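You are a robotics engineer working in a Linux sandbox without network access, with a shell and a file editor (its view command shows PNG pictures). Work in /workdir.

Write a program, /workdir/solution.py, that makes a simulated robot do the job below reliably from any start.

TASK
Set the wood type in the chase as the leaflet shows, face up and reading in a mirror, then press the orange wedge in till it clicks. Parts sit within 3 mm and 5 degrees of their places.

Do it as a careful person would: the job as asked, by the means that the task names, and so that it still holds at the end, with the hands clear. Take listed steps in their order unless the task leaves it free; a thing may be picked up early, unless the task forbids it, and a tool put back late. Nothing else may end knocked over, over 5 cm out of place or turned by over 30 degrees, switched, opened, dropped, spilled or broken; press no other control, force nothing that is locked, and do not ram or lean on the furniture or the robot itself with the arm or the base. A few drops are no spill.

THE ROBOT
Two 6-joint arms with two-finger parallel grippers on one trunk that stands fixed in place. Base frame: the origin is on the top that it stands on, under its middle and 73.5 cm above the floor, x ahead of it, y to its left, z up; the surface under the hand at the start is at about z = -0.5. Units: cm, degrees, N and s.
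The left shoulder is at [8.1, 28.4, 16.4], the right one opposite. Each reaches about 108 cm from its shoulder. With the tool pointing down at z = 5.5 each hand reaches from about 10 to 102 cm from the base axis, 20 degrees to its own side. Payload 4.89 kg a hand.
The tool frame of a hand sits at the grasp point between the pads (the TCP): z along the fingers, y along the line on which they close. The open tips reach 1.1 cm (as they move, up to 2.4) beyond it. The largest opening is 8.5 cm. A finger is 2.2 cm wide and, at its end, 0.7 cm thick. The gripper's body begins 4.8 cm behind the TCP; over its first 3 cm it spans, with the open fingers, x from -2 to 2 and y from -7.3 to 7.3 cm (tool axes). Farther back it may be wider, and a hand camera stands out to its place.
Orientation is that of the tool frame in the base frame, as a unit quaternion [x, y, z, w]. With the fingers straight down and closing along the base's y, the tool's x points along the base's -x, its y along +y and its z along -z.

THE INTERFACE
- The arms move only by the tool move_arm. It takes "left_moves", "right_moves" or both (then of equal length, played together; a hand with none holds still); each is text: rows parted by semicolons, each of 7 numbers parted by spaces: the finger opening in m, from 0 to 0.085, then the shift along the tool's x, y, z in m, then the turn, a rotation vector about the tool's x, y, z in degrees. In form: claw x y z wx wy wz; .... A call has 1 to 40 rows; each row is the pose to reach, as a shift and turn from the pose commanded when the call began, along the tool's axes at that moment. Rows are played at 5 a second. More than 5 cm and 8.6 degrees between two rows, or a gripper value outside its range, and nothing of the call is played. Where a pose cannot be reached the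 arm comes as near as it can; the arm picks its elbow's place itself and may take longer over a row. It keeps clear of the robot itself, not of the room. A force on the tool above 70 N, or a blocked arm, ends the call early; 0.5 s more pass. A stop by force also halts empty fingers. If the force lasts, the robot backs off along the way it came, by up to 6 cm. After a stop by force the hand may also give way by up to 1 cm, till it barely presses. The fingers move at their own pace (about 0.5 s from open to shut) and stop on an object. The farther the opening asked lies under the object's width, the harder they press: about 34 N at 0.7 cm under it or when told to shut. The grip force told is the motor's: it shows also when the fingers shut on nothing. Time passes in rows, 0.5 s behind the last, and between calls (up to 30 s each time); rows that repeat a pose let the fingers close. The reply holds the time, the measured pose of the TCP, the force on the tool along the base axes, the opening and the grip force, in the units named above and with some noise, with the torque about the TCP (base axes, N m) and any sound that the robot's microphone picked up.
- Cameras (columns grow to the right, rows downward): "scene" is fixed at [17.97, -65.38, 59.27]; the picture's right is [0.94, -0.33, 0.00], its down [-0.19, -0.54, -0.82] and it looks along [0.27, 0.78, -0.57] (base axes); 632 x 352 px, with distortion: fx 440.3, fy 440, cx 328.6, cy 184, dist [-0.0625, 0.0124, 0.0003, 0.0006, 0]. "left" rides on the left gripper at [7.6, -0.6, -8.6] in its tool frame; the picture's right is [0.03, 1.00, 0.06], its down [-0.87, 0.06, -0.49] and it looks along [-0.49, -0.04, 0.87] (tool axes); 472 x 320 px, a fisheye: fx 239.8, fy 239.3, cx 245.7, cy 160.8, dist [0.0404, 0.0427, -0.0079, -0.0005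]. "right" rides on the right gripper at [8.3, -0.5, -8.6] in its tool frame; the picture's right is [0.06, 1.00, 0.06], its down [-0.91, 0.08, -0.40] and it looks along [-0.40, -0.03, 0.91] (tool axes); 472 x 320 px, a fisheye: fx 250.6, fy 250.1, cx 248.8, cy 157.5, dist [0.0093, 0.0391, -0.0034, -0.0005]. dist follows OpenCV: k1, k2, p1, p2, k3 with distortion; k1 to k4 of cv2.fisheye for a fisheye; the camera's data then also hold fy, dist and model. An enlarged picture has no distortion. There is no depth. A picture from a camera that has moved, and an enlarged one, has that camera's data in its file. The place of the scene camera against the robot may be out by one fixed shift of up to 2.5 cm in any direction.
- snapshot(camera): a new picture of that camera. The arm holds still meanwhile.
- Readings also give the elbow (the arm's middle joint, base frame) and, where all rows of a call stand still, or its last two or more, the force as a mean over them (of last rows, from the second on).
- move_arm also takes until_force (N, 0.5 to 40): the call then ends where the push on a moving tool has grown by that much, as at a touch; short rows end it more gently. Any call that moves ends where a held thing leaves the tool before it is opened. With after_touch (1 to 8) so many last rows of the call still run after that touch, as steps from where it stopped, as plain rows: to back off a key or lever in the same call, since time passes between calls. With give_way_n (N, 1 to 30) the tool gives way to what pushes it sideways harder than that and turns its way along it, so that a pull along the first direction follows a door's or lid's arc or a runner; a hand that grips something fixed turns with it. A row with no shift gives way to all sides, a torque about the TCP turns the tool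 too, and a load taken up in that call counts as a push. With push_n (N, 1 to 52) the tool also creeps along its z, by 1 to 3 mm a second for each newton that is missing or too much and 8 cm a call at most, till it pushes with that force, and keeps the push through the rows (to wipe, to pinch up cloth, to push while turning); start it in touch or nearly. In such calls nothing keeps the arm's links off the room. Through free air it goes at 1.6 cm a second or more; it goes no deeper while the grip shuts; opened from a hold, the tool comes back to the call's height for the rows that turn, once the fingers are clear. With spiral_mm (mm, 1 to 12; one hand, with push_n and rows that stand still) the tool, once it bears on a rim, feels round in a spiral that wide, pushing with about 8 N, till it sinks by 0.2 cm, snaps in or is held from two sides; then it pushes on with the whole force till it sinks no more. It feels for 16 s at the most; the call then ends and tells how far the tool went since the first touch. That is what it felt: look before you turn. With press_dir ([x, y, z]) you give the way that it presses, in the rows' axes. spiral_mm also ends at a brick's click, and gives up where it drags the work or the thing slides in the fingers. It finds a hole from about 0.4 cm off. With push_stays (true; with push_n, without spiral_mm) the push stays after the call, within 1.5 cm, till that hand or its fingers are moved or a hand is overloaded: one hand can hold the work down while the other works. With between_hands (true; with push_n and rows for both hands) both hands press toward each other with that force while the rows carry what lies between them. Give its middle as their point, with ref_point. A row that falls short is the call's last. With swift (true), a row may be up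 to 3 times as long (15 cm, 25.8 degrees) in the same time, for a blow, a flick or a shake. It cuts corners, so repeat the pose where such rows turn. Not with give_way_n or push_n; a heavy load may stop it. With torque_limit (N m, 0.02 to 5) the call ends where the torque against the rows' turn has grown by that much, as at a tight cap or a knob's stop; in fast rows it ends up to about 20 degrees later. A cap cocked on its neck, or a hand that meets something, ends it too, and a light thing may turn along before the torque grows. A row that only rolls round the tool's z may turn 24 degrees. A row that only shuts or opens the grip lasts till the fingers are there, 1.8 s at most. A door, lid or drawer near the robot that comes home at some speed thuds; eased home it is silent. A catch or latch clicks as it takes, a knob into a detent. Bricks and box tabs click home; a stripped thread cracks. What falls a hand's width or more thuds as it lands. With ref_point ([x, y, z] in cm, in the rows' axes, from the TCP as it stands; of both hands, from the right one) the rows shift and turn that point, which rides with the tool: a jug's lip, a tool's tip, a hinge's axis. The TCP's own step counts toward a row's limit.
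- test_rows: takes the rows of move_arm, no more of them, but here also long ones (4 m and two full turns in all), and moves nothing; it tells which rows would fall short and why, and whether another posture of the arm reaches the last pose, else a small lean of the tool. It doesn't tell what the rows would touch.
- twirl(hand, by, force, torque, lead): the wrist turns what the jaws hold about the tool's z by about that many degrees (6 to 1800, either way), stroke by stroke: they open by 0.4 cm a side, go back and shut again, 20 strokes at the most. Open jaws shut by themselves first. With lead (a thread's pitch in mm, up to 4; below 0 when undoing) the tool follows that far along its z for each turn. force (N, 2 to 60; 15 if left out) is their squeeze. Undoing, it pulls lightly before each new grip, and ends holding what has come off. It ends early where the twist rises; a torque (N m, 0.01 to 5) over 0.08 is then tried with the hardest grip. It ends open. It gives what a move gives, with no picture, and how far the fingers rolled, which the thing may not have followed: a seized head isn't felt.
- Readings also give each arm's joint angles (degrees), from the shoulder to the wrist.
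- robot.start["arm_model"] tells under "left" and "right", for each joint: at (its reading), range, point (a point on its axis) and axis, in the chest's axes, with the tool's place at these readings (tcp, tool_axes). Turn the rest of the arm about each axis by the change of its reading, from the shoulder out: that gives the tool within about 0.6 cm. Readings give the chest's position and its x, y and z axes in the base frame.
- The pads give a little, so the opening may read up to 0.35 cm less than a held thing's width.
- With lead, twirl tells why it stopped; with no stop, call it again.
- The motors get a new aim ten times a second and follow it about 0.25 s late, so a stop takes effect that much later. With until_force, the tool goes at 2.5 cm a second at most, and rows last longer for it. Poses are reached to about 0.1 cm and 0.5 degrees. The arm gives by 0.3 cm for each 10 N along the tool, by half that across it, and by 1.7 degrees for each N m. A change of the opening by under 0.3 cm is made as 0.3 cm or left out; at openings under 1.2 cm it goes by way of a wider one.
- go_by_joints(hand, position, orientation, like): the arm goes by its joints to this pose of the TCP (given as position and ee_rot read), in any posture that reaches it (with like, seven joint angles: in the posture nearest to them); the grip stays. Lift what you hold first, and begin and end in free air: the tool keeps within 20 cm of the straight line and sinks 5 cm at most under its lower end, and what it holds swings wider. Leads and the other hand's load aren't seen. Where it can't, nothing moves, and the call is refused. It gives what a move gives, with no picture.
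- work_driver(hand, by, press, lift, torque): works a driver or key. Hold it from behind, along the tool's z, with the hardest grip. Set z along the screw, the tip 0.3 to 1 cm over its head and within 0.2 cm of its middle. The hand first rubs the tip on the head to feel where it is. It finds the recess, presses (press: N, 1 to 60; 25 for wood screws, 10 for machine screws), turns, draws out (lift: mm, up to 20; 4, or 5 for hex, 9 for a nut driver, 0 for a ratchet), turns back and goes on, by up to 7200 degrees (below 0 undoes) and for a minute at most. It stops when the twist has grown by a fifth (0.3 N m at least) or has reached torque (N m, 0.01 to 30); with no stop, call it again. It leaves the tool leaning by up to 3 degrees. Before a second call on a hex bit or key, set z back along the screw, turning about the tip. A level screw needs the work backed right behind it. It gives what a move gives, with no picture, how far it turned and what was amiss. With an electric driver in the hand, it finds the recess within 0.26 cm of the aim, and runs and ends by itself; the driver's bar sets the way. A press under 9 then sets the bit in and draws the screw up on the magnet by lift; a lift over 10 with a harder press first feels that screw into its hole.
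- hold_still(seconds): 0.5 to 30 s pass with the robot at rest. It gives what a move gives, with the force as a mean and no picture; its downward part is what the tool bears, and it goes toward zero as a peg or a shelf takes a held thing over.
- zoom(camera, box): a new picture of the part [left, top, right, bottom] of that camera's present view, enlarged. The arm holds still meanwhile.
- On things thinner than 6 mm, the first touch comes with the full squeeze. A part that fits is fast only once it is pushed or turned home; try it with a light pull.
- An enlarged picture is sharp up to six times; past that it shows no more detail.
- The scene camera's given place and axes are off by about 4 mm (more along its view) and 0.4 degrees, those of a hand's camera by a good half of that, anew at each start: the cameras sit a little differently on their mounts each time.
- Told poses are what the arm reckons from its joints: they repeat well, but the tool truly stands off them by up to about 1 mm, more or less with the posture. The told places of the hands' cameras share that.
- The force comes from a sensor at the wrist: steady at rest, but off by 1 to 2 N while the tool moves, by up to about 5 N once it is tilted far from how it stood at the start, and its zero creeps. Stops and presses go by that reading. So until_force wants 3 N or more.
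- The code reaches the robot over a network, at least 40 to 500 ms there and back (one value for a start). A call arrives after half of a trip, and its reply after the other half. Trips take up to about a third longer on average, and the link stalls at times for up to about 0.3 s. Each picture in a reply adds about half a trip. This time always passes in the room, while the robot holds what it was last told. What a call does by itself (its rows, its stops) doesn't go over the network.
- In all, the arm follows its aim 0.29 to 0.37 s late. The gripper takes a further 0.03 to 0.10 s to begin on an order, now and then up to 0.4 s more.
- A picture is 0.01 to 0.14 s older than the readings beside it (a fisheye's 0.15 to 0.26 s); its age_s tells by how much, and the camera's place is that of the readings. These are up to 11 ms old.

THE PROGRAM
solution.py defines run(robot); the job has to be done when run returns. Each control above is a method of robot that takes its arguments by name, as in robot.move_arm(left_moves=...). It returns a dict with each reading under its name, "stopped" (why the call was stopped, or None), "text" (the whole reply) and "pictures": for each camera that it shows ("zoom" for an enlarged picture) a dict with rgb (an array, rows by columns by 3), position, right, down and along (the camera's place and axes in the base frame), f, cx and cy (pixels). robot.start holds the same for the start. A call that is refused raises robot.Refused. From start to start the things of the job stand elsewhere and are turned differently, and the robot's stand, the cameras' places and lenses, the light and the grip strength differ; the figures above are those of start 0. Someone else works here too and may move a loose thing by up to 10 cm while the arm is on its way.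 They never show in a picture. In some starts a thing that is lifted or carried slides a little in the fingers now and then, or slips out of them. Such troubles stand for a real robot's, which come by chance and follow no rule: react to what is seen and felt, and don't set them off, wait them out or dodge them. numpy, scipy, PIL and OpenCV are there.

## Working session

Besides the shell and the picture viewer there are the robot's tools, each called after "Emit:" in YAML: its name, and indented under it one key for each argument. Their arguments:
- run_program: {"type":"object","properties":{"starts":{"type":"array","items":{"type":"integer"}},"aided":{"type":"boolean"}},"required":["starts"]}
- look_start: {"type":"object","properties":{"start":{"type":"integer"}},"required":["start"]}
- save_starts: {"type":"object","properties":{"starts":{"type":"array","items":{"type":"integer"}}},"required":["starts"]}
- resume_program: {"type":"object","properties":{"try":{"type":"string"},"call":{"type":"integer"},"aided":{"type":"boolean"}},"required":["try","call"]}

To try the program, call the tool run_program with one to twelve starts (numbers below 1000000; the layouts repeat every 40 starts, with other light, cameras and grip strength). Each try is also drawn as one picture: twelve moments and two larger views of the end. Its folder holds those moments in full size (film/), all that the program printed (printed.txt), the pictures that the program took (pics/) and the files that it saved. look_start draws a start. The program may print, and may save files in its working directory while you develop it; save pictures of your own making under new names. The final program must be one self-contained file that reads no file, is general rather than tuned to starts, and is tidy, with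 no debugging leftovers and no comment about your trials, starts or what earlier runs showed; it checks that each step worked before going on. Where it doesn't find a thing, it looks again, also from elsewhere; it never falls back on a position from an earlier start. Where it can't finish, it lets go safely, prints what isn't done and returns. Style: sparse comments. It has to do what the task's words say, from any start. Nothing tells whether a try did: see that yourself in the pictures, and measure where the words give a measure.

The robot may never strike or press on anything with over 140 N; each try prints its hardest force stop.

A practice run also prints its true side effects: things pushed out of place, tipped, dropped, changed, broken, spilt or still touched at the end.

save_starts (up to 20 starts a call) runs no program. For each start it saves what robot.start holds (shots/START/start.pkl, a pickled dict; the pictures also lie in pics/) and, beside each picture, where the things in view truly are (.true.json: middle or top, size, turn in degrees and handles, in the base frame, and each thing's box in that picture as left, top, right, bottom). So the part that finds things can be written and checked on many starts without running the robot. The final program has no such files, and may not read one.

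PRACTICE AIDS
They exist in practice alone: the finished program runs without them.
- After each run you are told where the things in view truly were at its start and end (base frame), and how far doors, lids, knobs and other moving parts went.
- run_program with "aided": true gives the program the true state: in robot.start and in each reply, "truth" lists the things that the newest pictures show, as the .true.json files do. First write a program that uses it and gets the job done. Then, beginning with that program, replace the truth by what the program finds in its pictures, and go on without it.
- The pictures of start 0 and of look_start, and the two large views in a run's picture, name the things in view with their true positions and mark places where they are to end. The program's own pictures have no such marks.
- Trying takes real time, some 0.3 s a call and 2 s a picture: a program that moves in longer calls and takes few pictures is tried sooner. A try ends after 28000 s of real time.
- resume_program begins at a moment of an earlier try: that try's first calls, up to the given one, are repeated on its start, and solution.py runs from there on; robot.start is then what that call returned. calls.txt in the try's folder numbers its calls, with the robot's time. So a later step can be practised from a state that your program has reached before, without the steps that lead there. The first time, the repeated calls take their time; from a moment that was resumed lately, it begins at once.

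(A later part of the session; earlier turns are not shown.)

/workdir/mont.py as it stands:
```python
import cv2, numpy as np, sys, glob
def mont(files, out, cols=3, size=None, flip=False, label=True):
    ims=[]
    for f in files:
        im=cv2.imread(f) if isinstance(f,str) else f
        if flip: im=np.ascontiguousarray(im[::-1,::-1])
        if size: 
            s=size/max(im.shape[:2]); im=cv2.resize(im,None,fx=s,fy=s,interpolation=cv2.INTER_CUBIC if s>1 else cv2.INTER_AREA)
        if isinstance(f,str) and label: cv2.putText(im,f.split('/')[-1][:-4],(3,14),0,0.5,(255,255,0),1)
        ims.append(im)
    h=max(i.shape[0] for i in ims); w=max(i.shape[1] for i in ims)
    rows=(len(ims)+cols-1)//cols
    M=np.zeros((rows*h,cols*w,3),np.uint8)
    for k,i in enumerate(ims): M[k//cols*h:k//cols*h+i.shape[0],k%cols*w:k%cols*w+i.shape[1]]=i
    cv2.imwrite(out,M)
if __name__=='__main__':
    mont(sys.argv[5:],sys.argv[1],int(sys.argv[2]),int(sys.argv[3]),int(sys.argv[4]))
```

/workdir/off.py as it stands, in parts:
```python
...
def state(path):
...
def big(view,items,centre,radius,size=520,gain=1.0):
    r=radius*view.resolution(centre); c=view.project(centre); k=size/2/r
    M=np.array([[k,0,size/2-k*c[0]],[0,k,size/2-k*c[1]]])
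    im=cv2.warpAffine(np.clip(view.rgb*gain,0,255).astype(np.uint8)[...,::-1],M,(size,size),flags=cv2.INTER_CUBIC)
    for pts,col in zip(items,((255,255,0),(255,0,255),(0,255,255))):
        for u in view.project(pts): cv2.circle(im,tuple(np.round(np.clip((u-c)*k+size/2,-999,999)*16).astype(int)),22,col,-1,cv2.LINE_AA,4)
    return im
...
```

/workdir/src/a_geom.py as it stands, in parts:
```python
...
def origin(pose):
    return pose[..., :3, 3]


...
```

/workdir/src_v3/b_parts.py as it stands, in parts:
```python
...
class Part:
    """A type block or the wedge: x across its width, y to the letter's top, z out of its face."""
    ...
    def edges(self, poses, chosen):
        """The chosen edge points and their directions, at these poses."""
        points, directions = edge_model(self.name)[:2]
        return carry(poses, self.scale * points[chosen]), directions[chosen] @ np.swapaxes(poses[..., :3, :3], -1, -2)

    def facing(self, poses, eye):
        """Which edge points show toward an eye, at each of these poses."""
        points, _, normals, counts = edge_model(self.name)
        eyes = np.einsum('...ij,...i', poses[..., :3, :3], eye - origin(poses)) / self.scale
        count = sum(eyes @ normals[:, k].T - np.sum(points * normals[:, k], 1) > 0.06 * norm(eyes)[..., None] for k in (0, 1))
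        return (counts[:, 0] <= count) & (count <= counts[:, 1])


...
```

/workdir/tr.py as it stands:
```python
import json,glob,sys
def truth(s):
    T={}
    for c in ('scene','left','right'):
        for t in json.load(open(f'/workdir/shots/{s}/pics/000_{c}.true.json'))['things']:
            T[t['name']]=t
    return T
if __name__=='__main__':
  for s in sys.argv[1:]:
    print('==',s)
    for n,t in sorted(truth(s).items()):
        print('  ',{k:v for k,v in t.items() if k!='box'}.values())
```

```bash
cd /workdir && sed -n 301,570p src/g_job.py; cat x2.py
```

```text
    def inspect(self, arm, part):
        """Measures a part from just above it, and tells whether it lies about as was thought."""
        expected = part.pose
        view = arm.zoom_at(origin(expected), 5.0)
        x, y, spin = lattice(around(0.9, 0.1), around(0.9, 0.1), around(6, 3)).reshape(-1, 3).T
        upright = np.abs(expected[2, :3])
        guesses = frame(origin(expected)) @ shift(x, y) @ turn('z', spin) @ frame(rotation=expected[:3, :3])
        there = self.confirm(view, part, guesses, [*(0.2 - 0.17 * upright), *(0.3 + 4 * upright)])
        del self.parts[part.name]
        self.read(view)
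        if there:
            self.parts[part.name] = part
        elif part.name not in self.parts or alike(expected, self.parts[part.name].pose, 0.5, 6):
            raise Lost('it was not where it had been')
        return there

    def shows_seated(self, view, part):
        seat = self.chase.seat(part)
        return self.confirm(view, part, seat @ shift(around(0.8, 0.05)), IN_SLOT) and alike(seat, part.pose, 0.4, 4.0)

    def unseated(self, names):
        """Those of the parts that no picture of the chase shows in their seats."""
        spots = WHOLE_VIEWS
        for _ in range(2):
            for view in self.chase_views(self.setter, spots):
                names = [name for name in names if not self.shows_seated(view, self.parts[name])]
                if not names:
                    return []
            seats = [inv(self.chase.pose) @ self.chase.seat(self.parts[name]) for name in names]
            spots = [(seat[0, 3], spin, 7) for seat in seats for spin in (0, 90, 180, -90)]
        return names

    # ------------------------------------------------------------ handling

    def holds(self, arm, grip):
        return -0.5 < arm.reading('width') - grip.width < 0.25

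    def check_hold(self, arm, grip):
        if not self.holds(arm, grip):
            raise Lost('it left the fingers')

    def pick(self, arm, part, grip):
        tool = part.pose @ grip.tool
        arm.line(tool @ shift(z=-2.6), until_force=8.0, rest=0)
        arm.line(tool, 0.5, until_force=6.0, rest=1)
        arrived = alike(tool, arm.pose, 0.5, 3.0)
        if arrived:
            arm.grip(grip.width - 1.0)
        log(' pick', step_of(inv(tool) @ arm.pose)[:3], 'w', arm.reading('width'), grip.width, arm.reading('gripper_force'), arm.reading('ft_force'))  #DEV
        if not (arrived and self.holds(arm, grip)):
            arm.grip(max(grip.open, float(arm.reading('width')) + 0.6))
            arm.line(tool @ shift(z=-APPROACH))
            raise Trouble('it was not gripped')
        grip.tool = grip.tool @ frame(origin(inv(tool) @ arm.pose) * [1, 0, 1])

    def measure_hold(self, arm, part, grip):
        """Finds in a picture how the part sits in the fingers now."""
        self.check_hold(arm, grip)
        pose = arm.pose @ inv(grip.tool)
        view = arm.zoom_at(origin(pose), 3.8)
        across = np.abs(np.round(grip.tool[:3, 1]))
        sideways = unit(np.cross(arm.pose[:3, 1], origin(pose) - view.eye))
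        slips = lattice(around(1.2, 0.08), around(30, 3)).reshape(-1, 2)
        guesses = frame(slips[:, :1] * sideways) @ pose @ nudge(slips[:, 1:] * np.r_[0, 0, 0, across])
        seen, support = fit_part([view], part, pose[None], [*(0.1 - 0.04 * across), *(0.5 + across)])
        slid, rival = fit_part([view], part, guesses, [*(0.3 - 0.24 * across), *(0.5 + 2.5 * across)], tries=8)
        log(' hold', support, step_of(inv(pose) @ seen), 'rival', rival, step_of(inv(pose) @ slid), 'SLID' * bool(rival > max(0.6, support + 0.18)))  #DEV
        if support < 0.8 or rival > support + 0.06: dump(self, 'hold', [view], part=part.name, pose=pose, seen=seen, slid=slid, side=arm.side, grip=grip.__dict__)  #DEV
        if max(support, rival) > 0.6:
            grip.tool = inv(slid if rival > support + 0.18 else seen) @ arm.pose

    def let_go(self, arm):
        arm.grip(float(arm.reading('width')) + 0.9)
        arm.line(shift(z=LIFT + 1.0) @ arm.aim, 1.5)

    def put_down(self, arm, part, grip, place):
        """Sets the held part down, as near to level as the hand has room for."""
        self.travel(arm, shift(z=LIFT) @ place @ grip.planned, arm.opening, None, part, grip)
        self.measure_hold(arm, part, grip)
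        lean = step_of(grip.planned @ inv(grip.tool)) * [0, 0, 0, 1, 1, 1]
        poses = place @ nudge(np.linspace(0, 1, 9)[:, None] * lean)
        tools = shift(z=part.half_height(poses) - part.half_height(place)) @ poses @ grip.tool
        tool = tools[np.argmax(np.minimum(self.clearance(arm, tools, grip.open, self.other(arm).aim, part), 0.2))]
        arm.line(shift(z=1.0) @ tool, 0.5, until_force=6.0, rest=0)
        arm.line(shift(z=-0.6) @ tool, 0.2, until_force=3.0)
        log(' put', step_of(inv(place) @ arm.pose @ inv(grip.tool)), arm.reading('ft_force'))  #DEV
        if arm.pose[2, 3] > tool[2, 3] + 0.3:
            arm.line(shift(z=-0.6) @ tool, 0.2, until_force=4.0)
        self.check_hold(arm, grip)
        if arm.pose[2, 3] > tool[2, 3] + 0.8:
            self.failed.append((arm.side, tool))
            raise Trouble('there was no room to set it down')
        part.pose = place
        self.cleared.append(part.box())
        self.let_go(arm)

    def insert(self, arm, part, grip):
        """Lowers the held part into the slot, a little short of the line, and slides it up to the line."""
        depth, seat = SLOT_DEPTH * part.scale, self.chase.seat(part)
        hemmed_in = any(other.seated and (inv(seat) @ other.pose)[0, 3] < 0 for other in self.parts.values())
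        gap = 0.0 if part.name == 'wedge' else 0.12 if hemmed_in else 0.7

        def tool_at(height):
            return seat @ shift(-gap, 0, height) @ grip.tool

        def offset():
            return origin(inv(seat) @ arm.pose @ inv(grip.tool))

        self.travel(arm, tool_at(LIFT - 0.8), arm.opening, None, part, grip)
        for feeling in (False, True):
            arm.line(tool_at(depth + 1.4), 0.5, until_force=6.0)
            self.measure_hold(arm, part, grip)
            if not alike(inv(grip.planned), inv(grip.tool), 0.6, 8.0):
                raise Trouble('it slid in the fingers')
            arm.line(tool_at(depth + 0.3), 0.5, until_force=6.0)
            hover = offset()  #DEV
            arm.line(tool_at(0.15), 0.15, until_force=4.0)
            log(' down', hover, offset(), arm.reading('ft_force'), 'RIM' * bool(offset()[2] > depth - 0.4))  #DEV
            self.check_hold(arm, grip)
            if feeling and offset()[2] > depth - 0.4:
                arm.play(arm.aim, push_n=6.0, spiral_mm=3.0)
                log(' spiral', offset(), arm.reading('ft_force'))  #DEV
                arm.aim = arm.pose
                arm.line(shift(z=0.15 - offset()[2]) @ arm.aim, 0.15, until_force=4.0)
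            if offset()[2] < depth - 0.4:
                break
        else:
            raise Trouble('it did not go into the chase')
        if gap:
            arm.line(frame(seat[:3, 0] * (0.6 - offset()[0])) @ arm.aim, 0.12, until_force=4.0)
        slide = offset()  #DEV
        arm.line(shift(z=-0.7) @ arm.aim, 0.1, until_force=3.0)
        log(' slide', slide, 'floor', offset())  #DEV
        self.check_hold(arm, grip)
        part.pose = seat
        self.let_go(arm)

    def give_back(self, arm, part, grip):
        """After a move that failed, puts the part back where it was taken, or else straight down."""
        arm.grip(arm.opening)
        self.check_hold(arm, grip)
        try:
            self.back_off()
            self.put_down(arm, part, grip, part.pose)
        except Trouble as trouble:
            if self.holds(arm, grip):
                arm.line(shift(z=self.chase.table - arm.aim[2, 3]) @ arm.aim, 0.4, until_force=4.0)
                self.let_go(arm)
            raise Lost(trouble) from trouble

    def advance(self, part, arm, park, grip, place):
        """One move of a part on its way to its seat."""
        log(part.name, arm.side, 'seat' if place is None else origin(place), 'at', origin(part.pose), 'tilt', np.degrees(np.arccos(min(1, -(part.pose @ grip.tool)[2, 2]))), 'dare', self.daring, 't', arm.reply['time_s'])  #DEV
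        self.last_places[part.name] = origin(part.pose)
        tool = part.pose @ grip.tool
        try:
            self.travel(arm, tool @ shift(z=-APPROACH), grip.open, park)
            if not self.inspect(arm, part):
                return
            self.pick(arm, part, grip)
        except Trouble:
            self.failed.append((arm.side, tool))
            raise
        try:
            if arm.line(shift(z=LIFT) @ arm.aim, 1.2, rest=0) and self.holds(arm, grip):
                arm.line(tool @ shift(z=-APPROACH), 1.2, until_force=6.0)
            self.check_hold(arm, grip)
            if place is None:
                self.insert(arm, part, grip)
            else:
                self.put_down(arm, part, grip, place)
        except Trouble as trouble:
            if isinstance(trouble, Blocked):
                self.failed.append((arm.side, tool))
            self.give_back(arm, part, grip)
            raise
        finally:
            self.last_places[part.name] = origin(arm.pose)
        if place is None:
            part.seated = self.shows_seated(arm.zoom_at(origin(part.pose), 4.6), part) or not self.unseated([part.name])

    def set_part(self, name):
        reason, self.failed = 'it took too many moves', []
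        for _ in range(14):
            if name not in self.parts:
                self.search(name)
            part = self.parts[name]
            if part.seated:
                return
            plan = self.plan(part)
            try:
                self.advance(part, *plan)
            except Trouble as trouble:
                log('LOST' if isinstance(trouble, Lost) else 'TROUBLE', name, trouble)  #DEV
                reason = trouble
                self.back_off()
                if isinstance(trouble, Lost):
                    self.parts.pop(name, None)
        raise Trouble(f'the {name} block could not be set: {reason}')

    def set_line(self):
        astray = LINE
        for _ in range(3):
            for name in astray:
                self.set_part(name)
            astray = self.unseated(LINE)
            log('line check', astray)  #DEV
            if not astray:
                return
            for name in astray:
                self.parts[name].seated = False
        raise Trouble('the line does not stay in place')

    def press_wedge(self):
        """Presses on the wedge with the shut fingers, harder and harder till it clicks."""
        arm, wedge = self.setter, self.parts['wedge']
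        for _ in range(3):
            tool = self.poise(arm, self.chase.seat(wedge) @ shift(wedge.half[0] - 1.3, 0, wedge.half[2]))
            arm.grip(0.0)
            arm.line(shift(z=-0.6) @ tool, 0.2, until_force=3.0)
            for _ in range(14):
                arm.line(shift(z=-0.2) @ arm.aim)
                log(' press', origin(inv(tool) @ arm.pose), arm.reading('ft_force'), arm.clicked)  #DEV
                if arm.clicked or arm.reading('ft_force')[2] > MOST_PUSH or arm.pose[2, 3] < tool[2, 3] - 0.6:
                    break
            arm.line(shift(z=4.0) @ tool, 1.5)
            if arm.clicked:
                return
        raise Trouble('the wedge did not click')

    def work(self):
        self.tiles = list(self.survey())
        if self.chase is None:
            raise Trouble('the chase was not found')
        self.take_stock()
        self.choose_setter()
        self.calibrate()
        for name in LINE:
            if name not in self.parts:
                self.search(name)
        self.find_wedge()
        self.set_line()
        self.setter.clicked = False
        self.set_part('wedge')
        self.press_wedge()
        astray = self.unseated(LINE + ['wedge'])
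        log('FINAL', astray, [np.round(origin(inv(self.chase.seat(p)) @ p.pose)[0], 2).item() for p in map(self.parts.get, LINE + ['wedge'])])  #DEV
        if astray:
            raise Trouble('out of place after locking: ' + ', '.join(astray))

    def withdraw(self):
        if self.setter is not None:
            self.back_off()
            with contextlib.suppress(Trouble):
                self.travel(self.setter, self.parks(self.setter)[0], 8.5)


def run(robot):
    job = Job(robot)
    try:
        job.work()
        print('The line is set and the wedge has clicked in.')
    except (Trouble, robot.Refused) as trouble:
        waiting = [name for name in LINE + ['wedge'] if name not in job.parts or not job.parts[name].seated]
        print(f'Not done: {trouble}. Not set: {", ".join(waiting) or "nothing"}.')
    job.withdraw()


def run(robot):
    job = Job(robot)
    job.survey(); job.choose_setter(); job.calibrate(); job.find_wedge()
    rng = np.random.default_rng(int(abs(job.chase.pose[0, 3]) * 1000))
    real_insert = job.insert
    def drop(arm, part, grip):
        job.insert = real_insert
        done = sum(WIDTHS[n] for n in LINE if job.parts[n].seated)
        pose = job.chase.pose @ shift(11 - done + rng.uniform(-5, 3), rng.uniform(-3.2, 3.2), 4.0) @ turn('z', rng.uniform(-40, 40))
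        job.travel(arm, pose @ grip.tool, arm.opening, None, part, grip)
        arm.grip(6.0)
        log('DROPPED', part.name)
        raise Trouble('test drop')
    try:
        for name in LINE + ['wedge']:
            job.insert = drop
            job.set_part(name)
        job.press_wedge()
    except Trouble as trouble:
        print('Not done:', trouble)
```

Emit:
run_program:
  starts: [32,33,34,35,36,37,38,39]

```text
start 32: the program ran to its end; ended at 760 s after 391 calls; force stops 0; side effects: none; picture: runs/026_start32/film.png
truly, at the start (base frame, cm): letter t type block middle [13.9, -16.3, 0.6], turned -114.0 degrees; letter h type block middle [18.0, 39.9, 0.6], turned -77.0 degrees; letter a type block middle [31.6, 28.1, 0.6], turned -109.0 degrees; letter n type block middle [13.1, -2.2, 0.6], turned 120.0 degrees; letter k type block middle [27.7, -18.2, 0.6], turned -78.0 degrees; heart type block middle [19.8, 15.6, 0.6], turned 12.0 degrees; letter y type block middle [32.4, 19.6, 0.6], turned 23.0 degrees; letter o type block middle [37.6, 7.5, 0.6], turned -21.0 degrees; letter u type block middle [43.8, -2.3, 0.6], turned 142.0 degrees; lock wedge middle [28.2, -22.5, 0.2], turned -101.0 degrees; type leaflet middle [57.5, 12.8, 12.4], turned -79.0 degrees; yellow ribbon spool middle [48.2, -32.3, 2.9], turned 102.0 degrees; blue ribbon spool middle [49.5, -38.2, 2.6], turned 102.0 degrees; dispenser leaflet middle [68.7, -54.0, 12.4], turned -82.0 degrees; red ribbon spool middle [50.9, -44.5, 3.0], turned 102.0 degrees; spool rest middle [49.6, -38.6, 0.3], turned -78.0 degrees
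truly, at the end (base frame, cm): letter t type block middle [29.9, -4.0, 1.4], turned -79.0 degrees; letter h type block middle [29.6, -1.9, 1.4], turned 101.0 degrees; letter a type block middle [29.2, 0.4, 1.4], turned -79.0 degrees; letter n type block middle [28.7, 2.7, 1.4], turned -79.0 degrees; letter k type block middle [28.3, 4.9, 1.4], turned -79.0 degrees; heart type block middle [27.8, 7.4, 1.4], turned -79.0 degrees; letter y type block middle [27.3, 9.8, 1.4], turned -79.0 degrees; letter o type block middle [26.9, 12.1, 1.4], turned 101.0 degrees; letter u type block middle [26.5, 14.3, 1.4], turned -79.0 degrees; lock wedge middle [26.1, 16.3, 1.4], turned -79.0 degrees
The line is set and the wedge has clicked in.

start 33: the program ran to its end; ended at 715 s after 376 calls; force stops 0; side effects: none; picture: runs/026_start33/film.png
truly, at the start (base frame, cm): letter t type block middle [30.5, 7.9, 0.3], turned 12.0 degrees; letter h type block middle [37.1, -8.6, 0.3], turned -53.0 degrees; letter a type block middle [40.3, -3.9, 0.3], turned -59.0 degrees; letter n type block middle [18.7, -1.4, 0.3], turned -109.0 degrees; letter k type block middle [34.1, 3.3, 0.3], turned 155.0 degrees; heart type block middle [14.0, 27.3, 0.3], turned 110.0 degrees; letter y type block middle [41.6, 5.7, 0.3], turned 174.0 degrees; letter o type block middle [30.8, 23.9, 0.3], turned -81.0 degrees; letter u type block middle [13.1, -6.0, 0.3], turned 161.0 degrees; lock wedge middle [12.3, 8.3, 0.0], turned -105.0 degrees; type leaflet middle [57.5, 5.3, 13.6], turned -89.0 degrees; yellow ribbon spool middle [39.3, -34.1, 3.0], turned -82.0 degrees; letter l type block middle [36.7, -27.7, 0.4], turned -92.0 degrees; blue ribbon spool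 middle [40.2, -39.8, 3.1], turned -82.0 degrees; spool rest middle [40.2, -40.2, 0.2], turned -82.0 degrees; red ribbon spool middle [41.0, -46.0, 2.7], turned 98.0 degrees
truly, at the end (base frame, cm): letter t type block middle [25.8, -4.2, 1.1], turned -89.0 degrees; letter h type block middle [25.7, -2.2, 1.1], turned -89.0 degrees; letter a type block middle [25.7, -0.1, 1.1], turned -89.0 degrees; letter n type block middle [25.6, 2.1, 1.1], turned 91.0 degrees; letter k type block middle [25.6, 4.2, 1.1], turned -89.0 degrees; heart type block middle [25.5, 6.6, 1.1], turned -89.0 degrees; letter y type block middle [25.5, 8.9, 1.1], turned -89.0 degrees; letter o type block middle [25.5, 11.0, 1.1], turned 91.0 degrees; letter u type block middle [25.4, 13.1, 1.1], turned -89.0 degrees; lock wedge middle [25.4, 15.0, 1.1], turned 91.0 degrees
The line is set and the wedge has clicked in.

start 34: the program ran to its end; ended at 640 s after 368 calls; force stops 0; side effects: none; picture: runs/026_start34/film.png
truly, at the start (base frame, cm): letter t type block middle [39.0, -7.7, 0.7], turned 71.0 degrees; letter h type block middle [18.2, 9.9, 0.7], turned -59.0 degrees; letter a type block middle [20.2, -12.8, 0.7], turned 166.0 degrees; letter n type block middle [19.6, 36.3, 0.7], turned 171.0 degrees; letter k type block middle [47.7, 4.0, 0.7], turned -5.0 degrees; heart type block middle [39.5, 24.2, 0.7], turned -103.0 degrees; letter y type block middle [30.6, -16.6, 0.7], turned 149.0 degrees; letter o type block middle [17.3, -5.0, 0.7], turned -100.0 degrees; letter u type block middle [36.1, -3.6, 0.7], turned 43.0 degrees; lock wedge middle [12.4, 0.2, 0.4], turned 15.0 degrees; type leaflet middle [60.5, 6.1, 13.4], turned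 -88.0 degrees; dispenser leaflet middle [60.8, -59.8, 13.4], turned -88.0 degrees; letter e type block middle [37.6, 30.5, 0.8], turned -66.0 degrees; blue ribbon spool middle [42.0, -36.0, 3.2], turned -116.0 degrees; yellow ribbon spool middle [44.4, -31.0, 3.4], turned -116.0 degrees; red ribbon spool middle [39.5, -41.3, 2.9], turned -116.0 degrees
truly, at the end (base frame, cm): letter t type block middle [28.5, -4.4, 1.4], turned -89.0 degrees; letter h type block middle [28.5, -2.4, 1.4], turned 91.0 degrees; letter a type block middle [28.5, -0.4, 1.4], turned -89.0 degrees; letter n type block middle [28.4, 1.8, 1.4], turned -89.0 degrees; letter k type block middle [28.4, 3.8, 1.4], turned -89.0 degrees; heart type block middle [28.3, 6.1, 1.4], turned -89.0 degrees; letter y type block middle [28.3, 8.3, 1.4], turned -89.0 degrees; letter o type block middle [28.2, 10.3, 1.4], turned 91.0 degrees; letter u type block middle [28.2, 12.4, 1.4], turned -89.0 degrees; lock wedge middle [28.1, 14.2, 1.4], turned -89.0 degrees
The line is set and the wedge has clicked in.

start 35: the program ran to its end; ended at 604 s after 336 calls; force stops 0; side effects: none; picture: runs/026_start35/film.png
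truly, at the start (base frame, cm): letter t type block middle [19.2, 10.2, 1.1], turned -58.0 degrees; letter h type block middle [22.9, 23.2, 1.1], turned 41.0 degrees; letter a type block middle [29.3, 32.7, 1.1], turned -166.0 degrees; letter n type block middle [22.6, -4.9, 1.1], turned -6.0 degrees; letter k type block middle [41.6, 15.7, 1.1], turned -112.0 degrees; heart type block middle [45.2, 24.4, 1.1], turned -87.0 degrees; letter y type block middle [28.3, -15.8, 1.1], turned 42.0 degrees; letter o type block middle [20.9, 30.2, 1.1], turned -115.0 degrees; letter u type block middle [40.2, 22.8, 1.1], turned 152.0 degrees; lock wedge middle [21.2, 3.5, 0.7], turned -171.0 degrees; type leaflet middle [58.8, 4.3, 13.6], turned -92.0 degrees; letter e type block middle [38.1, 35.7, 0.9], turned -131.0 degrees; letter l type block middle [36.2, -25.9, 1.1], turned -81.0 degrees; yellow ribbon spool middle [42.8, -35.1, 3.3], turned 69.0 degrees; dispenser cheek middle [27.1, -31.0, 3.8], turned 29.0 degrees
truly, at the end (base frame, cm): letter t type block middle [28.6, -2.1, 1.9], turned -92.0 degrees; letter h type block middle [28.7, 0.1, 1.9], turned 88.0 degrees; letter a type block middle [28.8, 2.5, 1.9], turned -92.0 degrees; letter n type block middle [28.9, 5.0, 1.9], turned -92.0 degrees; letter k type block middle [28.9, 7.3, 1.9], turned -92.0 degrees; heart type block middle [29.0, 9.9, 1.9], turned -92.0 degrees; letter y type block middle [29.1, 12.5, 1.9], turned -92.0 degrees; letter o type block middle [29.2, 14.9, 1.9], turned 88.0 degrees; letter u type block middle [29.3, 17.2, 1.9], turned -92.0 degrees; lock wedge middle [29.4, 19.3, 1.9], turned -92.0 degrees
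The line is set and the wedge has clicked in.

start 36: the program ran to its end; ended at 599 s after 389 calls; force stops 0; side effects: none; picture: runs/026_start36/film.png
truly, at the start (base frame, cm): letter t type block middle [36.7, 21.4, 0.8], turned -173.0 degrees; letter h type block middle [24.2, 19.5, 0.8], turned 9.0 degrees; letter a type block middle [43.7, 39.6, 0.8], turned -152.0 degrees; letter n type block middle [24.0, 32.6, 0.8], turned 101.0 degrees; letter k type block middle [29.7, 77.1, 0.8], turned 35.0 degrees; heart type block middle [47.4, 29.5, 0.8], turned -80.0 degrees; letter y type block middle [42.5, 60.3, 0.8], turned -76.0 degrees; letter o type block middle [28.5, 39.8, 0.8], turned -17.0 degrees; letter u type block middle [41.7, 24.9, 0.8], turned -22.0 degrees; lock wedge middle [38.7, 76.5, 0.5], turned 8.0 degrees; letter l type block middle [37.1, 8.1, 0.9], turned -130.0 degrees; yellow ribbon spool middle [33.1, -2.2, 2.9], turned 103.0 degrees; blue ribbon spool middle [34.3, -7.4, 3.2], turned 103.0 degrees; dispenser cheek middle [24.6, 5.8, 3.7], turned 16.0 degrees; spool rest middle [34.4, -7.8, 0.5], turned -77.0 degrees; red ribbon spool middle [35.6, -12.9, 2.9], turned 103.0 degrees
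truly, at the end (base frame, cm): letter t type block middle [32.4, 31.4, 1.6], turned -103.0 degrees; letter h type block middle [32.8, 33.4, 1.6], turned -103.0 degrees; letter a type block middle [33.3, 35.6, 1.6], turned -103.0 degrees; letter n type block middle [33.8, 37.7, 1.6], turned -103.0 degrees; letter k type block middle [34.3, 39.8, 1.6], turned -103.0 degrees; heart type block middle [34.8, 42.1, 1.6], turned -103.0 degrees; letter y type block middle [35.4, 44.4, 1.6], turned -103.0 degrees; letter o type block middle [35.9, 46.6, 1.6], turned 77.0 degrees; letter u type block middle [36.4, 48.7, 1.6], turned -103.0 degrees; lock wedge middle [36.8, 50.5, 1.6], turned -103.0 degrees
The line is set and the wedge has clicked in.

start 37: the program ran to its end; ended at 1532 s after 793 calls; force stops 0; side effects: none; picture: runs/026_start37/film.png
truly, at the start (base frame, cm): letter t type block middle [35.2, 12.6, 0.3], turned -172.0 degrees; letter h type block middle [29.6, -11.7, 0.3], turned 66.0 degrees; letter a type block middle [40.2, 31.7, 0.3], turned 5.0 degrees; letter n type block middle [44.4, 4.7, 0.3], turned 46.0 degrees; letter k type block middle [34.1, -3.5, 0.3], turned 135.0 degrees; heart type block middle [43.1, 16.7, 0.3], turned 123.0 degrees; letter y type block middle [6.8, 24.8, 0.3], turned 34.0 degrees; letter o type block middle [10.5, 12.0, 0.3], turned 145.0 degrees; letter u type block middle [30.5, 25.3, 0.3], turned -133.0 degrees; lock wedge middle [40.3, -0.1, 0.0], turned -166.0 degrees; letter e type block middle [24.7, 44.5, 0.4], turned -125.0 degrees; type leaflet middle [58.4, 21.5, 12.1], turned -79.0 degrees; letter l type block middle [37.1, -13.0, 0.1], turned -88.0 degrees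; dispenser cheek middle [39.6, -22.5, 3.2], turned 21.0 degrees; dispenser cheek middle [34.5, -24.5, 3.2], turned 21.0 degrees; slotted rack middle [37.1, -23.5, 0.0], turned -69.0 degrees
truly, at the end (base frame, cm): letter t type block middle [35.2, 12.6, 0.3], turned -172.0 degrees; letter h type block middle [29.6, -11.7, 0.3], turned 66.0 degrees; letter a type block middle [40.2, 31.7, 0.3], turned 5.0 degrees; letter n type block middle [44.4, 4.7, 0.3], turned 46.0 degrees; letter k type block middle [34.1, -3.5, 0.3], turned 135.0 degrees; heart type block middle [43.1, 16.7, 0.3], turned 123.0 degrees; letter y type block middle [6.8, 24.8, 0.3], turned 34.0 degrees; letter o type block middle [10.5, 12.0, 0.3], turned 145.0 degrees; letter u type block middle [30.5, 25.3, 0.3], turned -133.0 degrees; lock wedge middle [40.3, -0.1, 0.0], turned -166.0 degrees
Not done: the wedge block was not found. Not set: T, H, A, N, K, heart, Y, O, U, wedge.

start 38: the program ran to its end; ended at 964 s after 480 calls; force stops 0; side effects: none; picture: runs/026_start38/film.png
truly, at the start (base frame, cm): letter t type block middle [50.7, 52.0, 0.3], turned -100.0 degrees; letter h type block middle [48.7, 62.2, 0.3], turned -137.0 degrees; letter a type block middle [17.1, 36.2, 0.3], turned 9.0 degrees; letter n type block middle [44.2, 44.3, 0.3], turned 28.0 degrees; letter k type block middle [41.4, 13.5, 0.3], turned 88.0 degrees; heart type block middle [35.6, 71.9, 0.3], turned -2.0 degrees; letter y type block middle [34.7, 58.0, 0.3], turned -38.0 degrees; letter o type block middle [22.4, 41.5, 0.3], turned 160.0 degrees; letter u type block middle [47.2, 34.1, 0.3], turned -158.0 degrees; lock wedge middle [41.8, 29.6, -0.1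], turned -12.0 degrees; yellow ribbon spool middle [43.0, 5.3, 2.7], turned 74.0 degrees; blue ribbon spool middle [41.3, -0.4, 2.5], turned -106.0 degrees; red ribbon spool middle [39.6, -6.5, 2.8], turned 74.0 degrees; spool rest middle [41.2, -0.8, 0.0], turned -106.0 degrees; dispenser cheek middle [29.6, 2.5, 2.8], turned -34.0 degrees; letter l type block middle [36.3, 11.2, 0.1], turned -103.0 degrees
truly, at the end (base frame, cm): letter t type block middle [33.6, 32.0, 1.1], turned -103.0 degrees; letter h type block middle [34.1, 34.2, 1.1], turned 77.0 degrees; letter a type block middle [34.6, 36.5, 1.1], turned -103.0 degrees; letter n type block middle [35.2, 38.8, 1.1], turned -103.0 degrees; letter k type block middle [35.7, 41.1, 1.1], turned -103.0 degrees; heart type block middle [36.2, 43.6, 1.1], turned -103.0 degrees; letter y type block middle [36.8, 46.0, 1.1], turned -103.0 degrees; letter o type block middle [37.4, 48.3, 1.1], turned -103.0 degrees; letter u type block middle [37.9, 50.6, 1.1], turned -103.0 degrees; lock wedge middle [38.3, 52.6, 1.1], turned -103.0 degrees
The line is set and the wedge has clicked in.

start 39: the program ran to its end; ended at 617 s after 347 calls; force stops 0; side effects: none; picture: runs/026_start39/film.png
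truly, at the start (base frame, cm): letter t type block middle [19.0, 4.7, 0.3], turned -124.0 degrees; letter h type block middle [13.6, 7.0, 0.3], turned 68.0 degrees; letter a type block middle [27.6, 22.3, 0.3], turned -97.0 degrees; letter n type block middle [23.6, -11.8, 0.3], turned 3.0 degrees; letter k type block middle [41.7, 27.3, 0.3], turned 10.0 degrees; heart type block middle [13.7, 20.0, 0.3], turned -125.0 degrees; letter y type block middle [15.3, -9.1, 0.3], turned 106.0 degrees; letter o type block middle [37.3, 12.1, 0.3], turned 31.0 degrees; letter u type block middle [37.1, -3.4, 0.3], turned -153.0 degrees; lock wedge middle [23.0, 12.5, 0.0], turned 91.0 degrees; type leaflet middle [58.9, 2.4, 11.8], turned -98.0 degrees; letter e type block middle [35.9, 36.0, 0.3], turned -80.0 degrees; letter l type block middle [34.8, -20.0, 0.2], turned -121.0 degrees; yellow ribbon spool middle [40.4, -40.9, 3.0], turned 83.0 degrees
truly, at the end (base frame, cm): letter t type block middle [27.5, -4.2, 1.0], turned -93.0 degrees; letter h type block middle [27.6, -2.2, 1.0], turned -93.0 degrees; letter a type block middle [27.7, -0.1, 1.0], turned -93.0 degrees; letter n type block middle [27.8, 2.0, 1.0], turned -93.0 degrees; letter k type block middle [27.9, 4.0, 1.0], turned -93.0 degrees; heart type block middle [28.0, 6.3, 1.0], turned -93.0 degrees; letter y type block middle [28.2, 8.5, 1.0], turned -93.0 degrees; letter o type block middle [28.3, 10.5, 1.0], turned -93.0 degrees; letter u type block middle [28.4, 12.6, 1.0], turned -93.0 degrees; lock wedge middle [28.5, 14.4, 1.0], turned 87.0 degrees
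The line is set and the wedge has clicked in.
```

```bash
cd /workdir && python lg.py 026; for d in runs/026*; do n=${d##*start}; cp $d/*stock.pkl stock/$n.pkl; done; cut -c1-260 runs/026_start37/log.txt | head -40; ls runs/026_start37 | head -20; cat off.py ed.py t27.py
```

```text
026_start32 right 6 0.98|ex wedge 0.94|H:rR50!|v|v|v|v|v|v|v|v|v|v|v|v|v|v|v|v|v|NOROUTE right [29.87, -3.73, 9.57] [19.16, 33.95, 5.59]|TROUBLE H no clear way for the right arm|H:rR50!|v|v|v|v|v|v|v|v|v|v|v|v|v|v|v|v|v|NOROUTE right [29.87, -3.73, 9.57] [19.16, 33.95, 5.59]|TROUBLE H no clear way for the right arm|H:rR40!|H! meet the robot's body; short by 0.5 cm and 0.0 degrees)"]|TROUBLE H it was not gripped|H:lR28!|hold N 0.71/0.72|FINAL [] -0.11..0.0 press 15.9
026_start33 left 6 0.99|ex wedge 0.98|LOST T moved|search T|A down [[-0.68, 0.04, 0.82]|heart:lR40|O down [[-0.71, 0.02, 0.76]|FINAL [] -0.13..-0.05 press 28.6
026_start34 left 6 0.99|ex wedge 0.87|N:lR28|hold N 0.78/1.0 SLID [-0.01, 0.02, -0.35, 0.2, 26.57, -0.07]|FINAL [] -0.13..-0.05 press 44.3
026_start35 left 6 0.86|ex wedge 0.92|O:lR15|FINAL [] -0.2..-0.05 press 9.7
026_start36 left 6 1.0|ex wedge 0.99|v|v|v|v|v|v|v|v|v|v|v|v|v|v|v|v|v|v|v|v|v|v|v|v|v|v|v|v|v|v|v|v|v|v|v|v|v|NOROUTE left [43.34, 77.2, 9.23] [37.15, 21.39, 8.74]|TROUBLE T no clear way for the left arm|N:lR28|O:lR15|FINAL [] -0.14..0.0 press 47.6
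026_start37 left 6 0.71|ex wedge 0.47|ex wedge 0.42|ex wedge 0.25|search wedge|ex wedge 0.46|ex wedge 0.16|ex wedge 0.37|ex wedge 0.35|ex wedge 0.31|ex wedge 0.25|ex wedge 0.44|ex wedge 0.33|ex wedge 0.35|ex wedge 0.29|ex wedge 0.37|ex wedge 0.16|ex wedge 0.21|ex wedge 0.29|ex wedge 0.11|v|v|v|NOROUTE left [21.89, 5.76, 20.7] [1.63, 9.7, 15.31]|circle 2/3|ex wedge 0.24|ex wedge 0.0|ex wedge 0.0|NOROUTE left [18.49, 25.52, 20.78] [1.31, 18.6, 18.92]|circle 2/3|NOROUTE left [12.63, 22.73, 12.26] [3.07, 20.92, 12.61]|circle 3/4|ex wedge 0.33|ex wedge 0.19|ex wedge 0.36|ex wedge 0.24|ex wedge 0.29|ex wedge 0.38|ex wedge 0.29|ex wedge 0.17|ex wedge 0.49|ex wedge 0.51|ex wedge 0.11|ex wedge 0.33|ex wedge 0.21|ex wedge 0.54|ex wedge 0.23|ex wedge 0.1|ex wedge 0.28|ex wedge 0.43 press []
026_start38 left 6 0.98|ex wedge 0.98|A:lR50!|A! stopped in row 8 (left hand): the held thing left the tool; the commanded pose is now the|A put [-0.03, -0.02, 1.4, -0.11, -0.15, 0.14] [0.3,|LOST A it left the fingers|search A|ex A 0.22 up [-0.03, 1.0, 0.04]|ex A 0.14|ex A 0.82 up [-1.0, 0.0, 0.02]|ex E 0.72 up [-1.0, -0.0, 0.02]|A:lR1|A:lR45|hold K 0.52/0.94 SLID [0.05, -0.02, -0.34, -0.06, -0.05, 0.02]|O:lR28|hold O 0.44/0.85 SLID [-0.02, -0.0, -0.64, -0.35, 1.69, 0.07]|TROUBLE O it slid in the fingers|FINAL [] -0.18..-0.06 press 46.5
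026_start39 left 6 0.9|ex wedge 0.97|N down [[-0.63, -0.02, 0.77]|heart:lR15|FINAL [] -0.16..-0.06 press 3.2
chase left 0.59 0.89 [27.68, 15.13, 1.31] 0.99
arrow -10.3
seen {'E': (0.81, 24.9, 44.8), 'U': (0.69, 30.8, 25.7), 'H': (0.73, 29.7, -10.3), 'N': (0.71, 44.3, 5.8), 'L': (0.66, 39.1, -46.2), 'A': (0.77, 40.2, 32.1), 'heart': (0.81, 42.8, 16.5), 'Y': (0.8, 6.5, 24.5), 'T': (0.82, 35.0, 12.6), 'K': (0.78, 34.0, -3.5), '
touch -0.08 [0.1, 0.2, 0.7] vision 0.28
arrow -12.28
calibrated left 6 0.71 [27.38, 14.44, 0.88] -80.39 1.0135 table -0.94 [-0.38, 0.03, -0.44, 0.36, 0.0, -0.14] 4 [0.02, 0.15, -1.36, 0.26, -0.07, 0.07]
seen {'E': (0.79, 24.4, 44.6), 'U': (0.69, 30.4, 25.2), 'N': (0.65, 44.2, 4.8), 'Y': (0.81, 5.1, 26.5), 'A': (0.76, 40.1, 31.7), 'K': (0.79, 33.5, -2.9), 'L': (0.66, 38.9, -47.1), 'heart': (0.83, 42.8, 17.9), 'H': (0.73, 28.8, -11.3), 'T': (0.84, 35.0, 13.2), 
wedge lumps [[39.88, -0.56, 0.31], [43.38, 15.94, 0.31], [48.88, 34.94, -0.19]]
 circle left [39.88, -0.56, 0.31] 21.0 4 4
 examine wedge [39.88, -0.56, 0.31] 0.47 0.87 [40.17, -0.05, -0.09] 1.13 up [-0.99, -0.01, -0.13]
 circle left [43.38, 15.94, 0.31] 21.0 4 4
 examine wedge [43.38, 15.94, 0.31] 0.42
 circle left [48.88, 34.94, -0.19] 21.0 3 3
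 examine wedge [48.88, 34.94, -0.19] 0.25 0.65 [49.71, 37.0, 3.25] 0.38 up [0.51, 0.84, -0.18]
search wedge None
 circle left [45.85, -10.83, 0.88] 32.0 3 3
 circle left [40.05, 0.17, 0.06] 21.0 4 4
 examine wedge [40.05, 0.17, 0.06] 0.46 0.86 [40.2, -0.03, 0.0] 1.13 up [-0.99, 0.09, 0.09]
 circle left [33.65, -23.03, 0.06] 21.0 4 4
 examine wedge [33.65, -23.03, 0.06] 0.16 0.56 [36.7, -20.83, 0.36] 0.51 up [-0.09, -0.0, 1.0]
 circle left [35.25, -19.03, 4.06] 21.0 4 4
 examine wedge [35.25, -19.03, 4.06] 0.37 0.77 [33.13, -21.51, 0.25] 0.44 up [0.99, -0.11, -0.05]
 circle left [36.51, 44.39, 0.88] 32.0 3 3
 circle left [48.31, 34.59, 4.06] 21.0 4 4
 examine wedge [48.31, 34.59, 4.06] 0.35 0.75 [48.85, 32.02, 1.16] 0.33 up [-0.59, -0.76, -0.26]
 circle left [47.51, 34.19, 0.06] 21.0 4 4
 examine wedge [47.51, 34.19, 0.06] 0.31 0.71 [47.57, 36.23, 0.64] 0.28 up [0.74, 0.01, -0.67]
 circle left [46.31, 38.99, 0.06] 21.0 4 4
 examine wedge [46.31, 38.99, 0.06] 0.25 0.65 [47.24, 36.61, 0.01] 0.28 up [1.0, -0.02, -0.05]
 circle left [42.85, 6.92, 0.88] 32.0 3 3
 circle left [40.25, -0.08, 0.06] 21.0 4 4
 examine wedge [40.25, -0.08, 0.06] 0.44 0.84 [40.27, 0.03, 0.15] 1.13 up [-1.0, 0.03, 0.07]
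 circle left [43.05, 16.72, 2.06] 21.0 4 4
 examine wedge [43.05, 16.72, 2.06] 0.33
 circle left [54.65, 7.92, 4.06] 21.0 4 4
 examine wedge [54.65, 7.92, 4.06] 0.35 0.75 [56.23, 5.43, 3.88] 0.34 up [-0.94, 0.05, 0.34]
 circle left [39.51, 26.64, 0.88] 32.0 3 3
 circle left [42.91, 17.24, 2.06] 21.0 4 4
 examine wedge [42.91, 17.24, 2.06] 0.29
 circle left [43.71, 16.04, 0.06] 21.0 4 4
01_stock.pkl
02_examine.pkl
03_examine.pkl
04_examine.pkl
05_search.pkl
06_examine.pkl
07_examine.pkl
08_examine.pkl
09_search.pkl
10_examine.pkl
11_examine.pkl
12_examine.pkl
13_search.pkl
14_examine.pkl
15_examine.pkl
16_examine.pkl
17_search.pkl
18_examine.pkl
19_examine.pkl
20_examine.pkl
import glob,pickle,time,sys,json
exec(''.join(open(f).read() for f in sorted(glob.glob('/workdir/src/[a-z]_*.py'))))
from tr import truth
from mont import mont
np.set_printoptions(legacy='1.25',suppress=True,precision=2,linewidth=170)
def mk(cls,d):
    o=cls.__new__(cls); o.__dict__.update(d); return o
def unview(d):
    v=mk(View,d); v.rgb=cv2.imdecode(d['rgb'],1).astype(np.float32); return v
def state(path):
    s=pickle.load(open(path,'rb'))
    j=mk(Job,dict(failed=[],wide_views=[],tiles=[],cleared=[],daring=s['daring']))
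    j.chase=s['chase'] and mk(Chase,s['chase'])
    j.reader=j.chase and Reader(j.chase)
    j.arms=[mk(Arm,a) for a in s['arms']]
    for a in j.arms: a.lens=unview(a.lens)
    j.setter=s['setter'] and j.arms[s['setter']=='right']
    j.parts={n:mk(Part,p) for n,p in s['parts'].items()}
    j.room=r=s['room'] and mk(Room,s['room'])
    if r:
        r.cells = lattice(r.CORNER[0] + np.arange(130), r.CORNER[1] + np.arange(220), [r.table])[:, :, 0]
        r.field = ndimage.distance_transform_edt(np.arange(1, 46) > r.heights[..., None])
    s['views']=[unview(v) for v in s['views']]
    if s.get('grip'): s['grip']=mk(Grip,s['grip'])
    return j,s
def draw(view,items,size=None):
    im=np.ascontiguousarray(np.clip(view.rgb,0,255).astype(np.uint8)[...,::-1])
    for pts in items:
        for u in view.project(pts): cv2.circle(im,tuple(np.round(np.clip(u,-999,999)*16).astype(int)),14,(255,255,0),-1,cv2.LINE_AA,4)
    return im
def big(view,items,centre,radius,size=520,gain=1.0):
    r=radius*view.resolution(centre); c=view.project(centre); k=size/2/r
    M=np.array([[k,0,size/2-k*c[0]],[0,k,size/2-k*c[1]]])
    im=cv2.warpAffine(np.clip(view.rgb*gain,0,255).astype(np.uint8)[...,::-1],M,(size,size),flags=cv2.INTER_CUBIC)
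    for pts,col in zip(items,((255,255,0),(255,0,255),(0,255,255))):
        for u in view.project(pts): cv2.circle(im,tuple(np.round(np.clip((u-c)*k+size/2,-999,999)*16).astype(int)),22,col,-1,cv2.LINE_AA,4)
    return im
def tparts(s):
    o={}
    for n,t in truth(s%40).items():
        k={'heart type block':'heart','lock wedge':'wedge'}.get(n) or (n.split()[1].upper() if n.startswith('letter') else None)
        if k: o[k]=t
    return o
def sub(p,a,b):
    s=open(p).read(); assert s.count(a)==1,(p,a,s.count(a)); open(p,'w').write(s.replace(a,b))
def between(p,a,b,new):
    s=open(p).read(); i=s.index(a); k=s.index(b,i) if b else len(s); open(p,'w').write(s[:i]+new+s[k:])
A,B,C,D,E,F,G=[f'/workdir/src/{n}.py' for n in 'a_geom b_parts c_see d_room e_arm f_plan g_job'.split()]
from off import *
for f in sorted(glob.glob('stock/*.pkl'),key=lambda f:int(f[6:-4])):
    n=int(f[6:-4]); 
    if sys.argv[1:] and str(n) not in sys.argv[1:]: continue
    j,s=state(f); T=tparts(n); V=[v for v in s['views'] if v.fisheye is None]
    j.wide_views=[v for v in s['views'] if v.fisheye is not None]; j.cleared=[p.box() for p in j.parts.values()]; j.map_room()
    j.parts={k:p for k,p in j.parts.items() if k in LINE or redness(V,origin(p.pose))<0.6}
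    lumps=j.lumps('wedge',V,origin(j.chase.pose),42.0,0.5,2.0)
    def nm(p): return ([k for k,t in T.items() if norm(p[:2]-t['centre'][:2])<2.2]+['?'])[0]
    print(n,([nm(p) for p in lumps]+['wedge']).index('wedge'),len(lumps),[k for k in LINE if k not in j.parts] or '',end='; ')
```

```bash
cd /workdir && cat > t40.py <<'E'
from off import *
j,s=state('runs/026_start37/02_examine.pkl')
p=Part('wedge',j.chase.scale,s['pose'])
ims=[big(v,[p.edges(p.pose,p.facing(p.pose,v.eye))[0]],origin(p.pose),4,400) for v in s['views']]
cv2.imwrite('/tmp/a.png',np.hstack(ims))
E
python t40.py; ls runs/026_start37/pics | head -80 | tr '\n' ' '; grep -h "touch\|calibrated" runs/02[56]*/log.txt | cut -c1-200; cat mont.py
```

```text
000_left.json 000_left.png 000_right.json 000_right.png 000_scene.json 000_scene.png 011_left.json 011_left.png 012_zoom.json 012_zoom.png 013_zoom.json 013_zoom.png 014_zoom.json 014_zoom.png 015_zoom.json 015_zoom.png 019_left.json 019_left.png 020_zoom.json 020_zoom.png 021_zoom.json 021_zoom.png 022_zoom.json 022_zoom.png 029_right.json 029_right.png 030_zoom.json 030_zoom.png 031_zoom.json 031_zoom.png 032_zoom.json 032_zoom.png 035_right.json 035_right.png 036_zoom.json 036_zoom.png 037_zoom.json 037_zoom.png 038_zoom.json 038_zoom.png 042_zoom.json 042_zoom.png 046_zoom.json 046_zoom.png 051_zoom.json 051_zoom.png 054_zoom.json 054_zoom.png 064_zoom.json 064_zoom.png 068_zoom.json 068_zoom.png 071_zoom.json 071_zoom.png 075_zoom.json 075_zoom.png 078_zoom.json 078_zoom.png 082_zoom.json 082_zoom.png 095_zoom.json 095_zoom.png 099_zoom.json 099_zoom.png 102_zoom.json 102_zoom.png 106_zoom.json 106_zoom.png 111_zoom.json 111_zoom.png 114_zoom.json 114_zoom.png 118_zoom.json 118_zoom.png 121_zoom.json 121_zoom.png 126_zoom.json 126_zoom.png 129_zoom.json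 129_zoom.png touch 0.26 [-0.2, 0.1, 0.6] vision 0.08
calibrated right 6 0.9 [22.82, 10.87, 1.24] -76.79 0.9787 table -0.52 [-0.01, 0.07, 0.03, -0.05, 0.05, 0.16] 2 [-0.06, -0.11, -0.25, -0.26, 0.29, -0.68]
touch -0.08 [0.3, -0.7, 0.4] vision 0.23
calibrated right 6 0.93 [21.83, 3.15, 0.94] -87.34 1.0247 table -0.9 [-0.22, 0.03, 0.34, 0.01, 0.09, 0.03] 2 [-0.09, 0.16, -0.24, 0.13, -0.09, 0.01]
touch -0.14 [0.4, -0.1, 0.2] vision 0.23
calibrated left 6 1.0 [27.44, 5.46, 0.83] -95.95 0.9722 table -0.92 [-0.32, -0.04, -0.01, -0.25, 0.08, 0.01] 4 [0.02, 0.06, 0.23, 0.06, 0.05, 0.03]
touch -0.15 [-1.0, -0.3, 1.5] vision 0.17
calibrated right 6 0.85 [28.59, 11.08, 0.81] -93.24 0.9623 table -0.92 [0.01, 0.02, -0.12, -0.17, 0.12, 0.1] 4 [-0.17, 0.06, -0.4, 0.21, 0.13, -0.14]
touch 0.05 [-0.7, -0.5, 0.8] vision -0.25
calibrated right 6 1.0 [27.57, -1.65, 1.06] -94.99 1.0068 table -0.76 [0.22, 0.09, -0.55, -0.18, -0.15, 0.0] 4 [-0.2, 0.35, -0.16, -0.05, 0.11, -0.15]
touch 0.76 [0.1, -0.1, 0.6] vision 0.3
calibrated right 6 1.0 [23.4, 12.29, 1.74] -75.88 0.9831 table -0.03 [-0.02, -0.19, 0.08, -0.01, -0.02, 0.14] 2 [0.13, 0.08, -0.13, 0.19, 0.23, -0.3]
touch 0.09 [-0.1, -0.7, 1.2] vision 0.23
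calibrated right 6 0.9 [28.37, 2.23, 1.03] -91.6 0.9464 table -0.67 [0.18, -0.16, 0.12, -0.41, -0.02, 0.23] 4 [-0.26, 0.16, -0.5, -0.09, -0.02, 0.08]
touch -0.07 [0.2, -0.6, 0.9] vision 0.38
calibrated left 6 0.94 [39.47, 56.72, 0.95] -100.47 1.0193 table -0.89 [-0.16, -0.08, -0.25, -0.05, -0.18, 0.02] 0 [0.0, 0.0, 0.0, 0.0, 0.0, 0.0]
touch 0.23 [0.5, 0.0, 0.4] vision 0.01
calibrated right 6 0.98 [28.02, 6.02, 1.26] -79.27 1.0271 table -0.59 [0.18, -0.05, -0.6, -0.06, -0.23, -0.2] 2 [0.14, 0.08, -0.19, 0.1, 0.17, -0.09]
touch -0.01 [0.7, 0.5, 1.2] vision 0.25
calibrated left 6 0.99 [25.57, 5.31, 0.95] -88.8 0.9584 table -0.78 [-0.27, -0.1, 0.29, -0.09, -0.03, 0.13] 4 [0.11, 0.06, -0.17, -0.02, 0.04, 0.05]
touch 0.39 [-0.1, 0.0, 1.0] vision 0.22
calibrated left 6 0.99 [28.34, 4.79, 1.31] -88.74 0.9258 table -0.35 [-0.1, 0.06, -0.43, -0.06, -0.05, 0.18] 4 [0.32, 0.25, -0.4, -0.11, 0.08, -0.14]
touch 0.69 [0.1, 0.5, 0.0] vision 0.38
calibrated left 6 0.86 [28.95, 8.44, 1.75] -92.16 1.0657 table -0.16 [0.04, -0.23, 0.4, -0.15, 0.1, 0.01] 4 [0.01, -0.04, 0.04, -0.4, 0.13, -0.35]
touch 0.5 [1.6, -0.5, 0.8] vision 0.09
calibrated left 6 1.0 [34.55, 40.88, 1.47] -103.07 0.9747 table -0.28 [-0.18, -0.02, -0.03, -0.2, 0.03, 0.18] 2 [0.13, 0.24, -0.08, 0.07, 0.04, -0.06]
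touch -0.08 [0.1, 0.2, 0.7] vision 0.28
calibrated left 6 0.71 [27.38, 14.44, 0.88] -80.39 1.0135 table -0.94 [-0.38, 0.03, -0.44, 0.36, 0.0, -0.14] 4 [0.02, 0.15, -1.36, 0.26, -0.07, 0.07]
touch -0.1 [0.4, -0.2, 1.0] vision -0.03
calibrated left 6 0.98 [35.89, 42.26, 0.94] -103.04 1.0472 table -0.94 [-0.13, -0.06, -0.37, 0.0, -0.13, -0.01] 2 [0.15, -0.16, 0.06, 0.16, 0.2, -0.22]
touch -0.1 [0.0, -0.4, 1.4] vision 0.18
calibrated left 6 0.9 [27.98, 5.08, 0.87] -93.08 0.9238 table -0.8 [-0.07, -0.09, -0.21, -0.1, -0.01, 0.31] 4 [-0.21, 0.14, -0.37, -0.04, -0.06, 0.04]
import cv2, numpy as np, sys, glob
def mont(files, out, cols=3, size=None, flip=False, label=True):
    ims=[]
    for f in files:
        im=cv2.imread(f) if isinstance(f,str) else f
        if flip: im=np.ascontiguousarray(im[::-1,::-1])
        if size: 
            s=size/max(im.shape[:2]); im=cv2.resize(im,None,fx=s,fy=s,interpolation=cv2.INTER_CUBIC if s>1 else cv2.INTER_AREA)
        if isinstance(f,str) and label: cv2.putText(im,f.split('/')[-1][:-4],(3,14),0,0.5,(255,255,0),1)
        ims.append(im)
    h=max(i.shape[0] for i in ims); w=max(i.shape[1] for i in ims)
    rows=(len(ims)+cols-1)//cols
    M=np.zeros((rows*h,cols*w,3),np.uint8)
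    for k,i in enumerate(ims): M[k//cols*h:k//cols*h+i.shape[0],k%cols*w:k%cols*w+i.shape[1]]=i
    cv2.imwrite(out,M)
if __name__=='__main__':
    mont(sys.argv[5:],sys.argv[1],int(sys.argv[2]),int(sys.argv[3]),int(sys.argv[4]))
```

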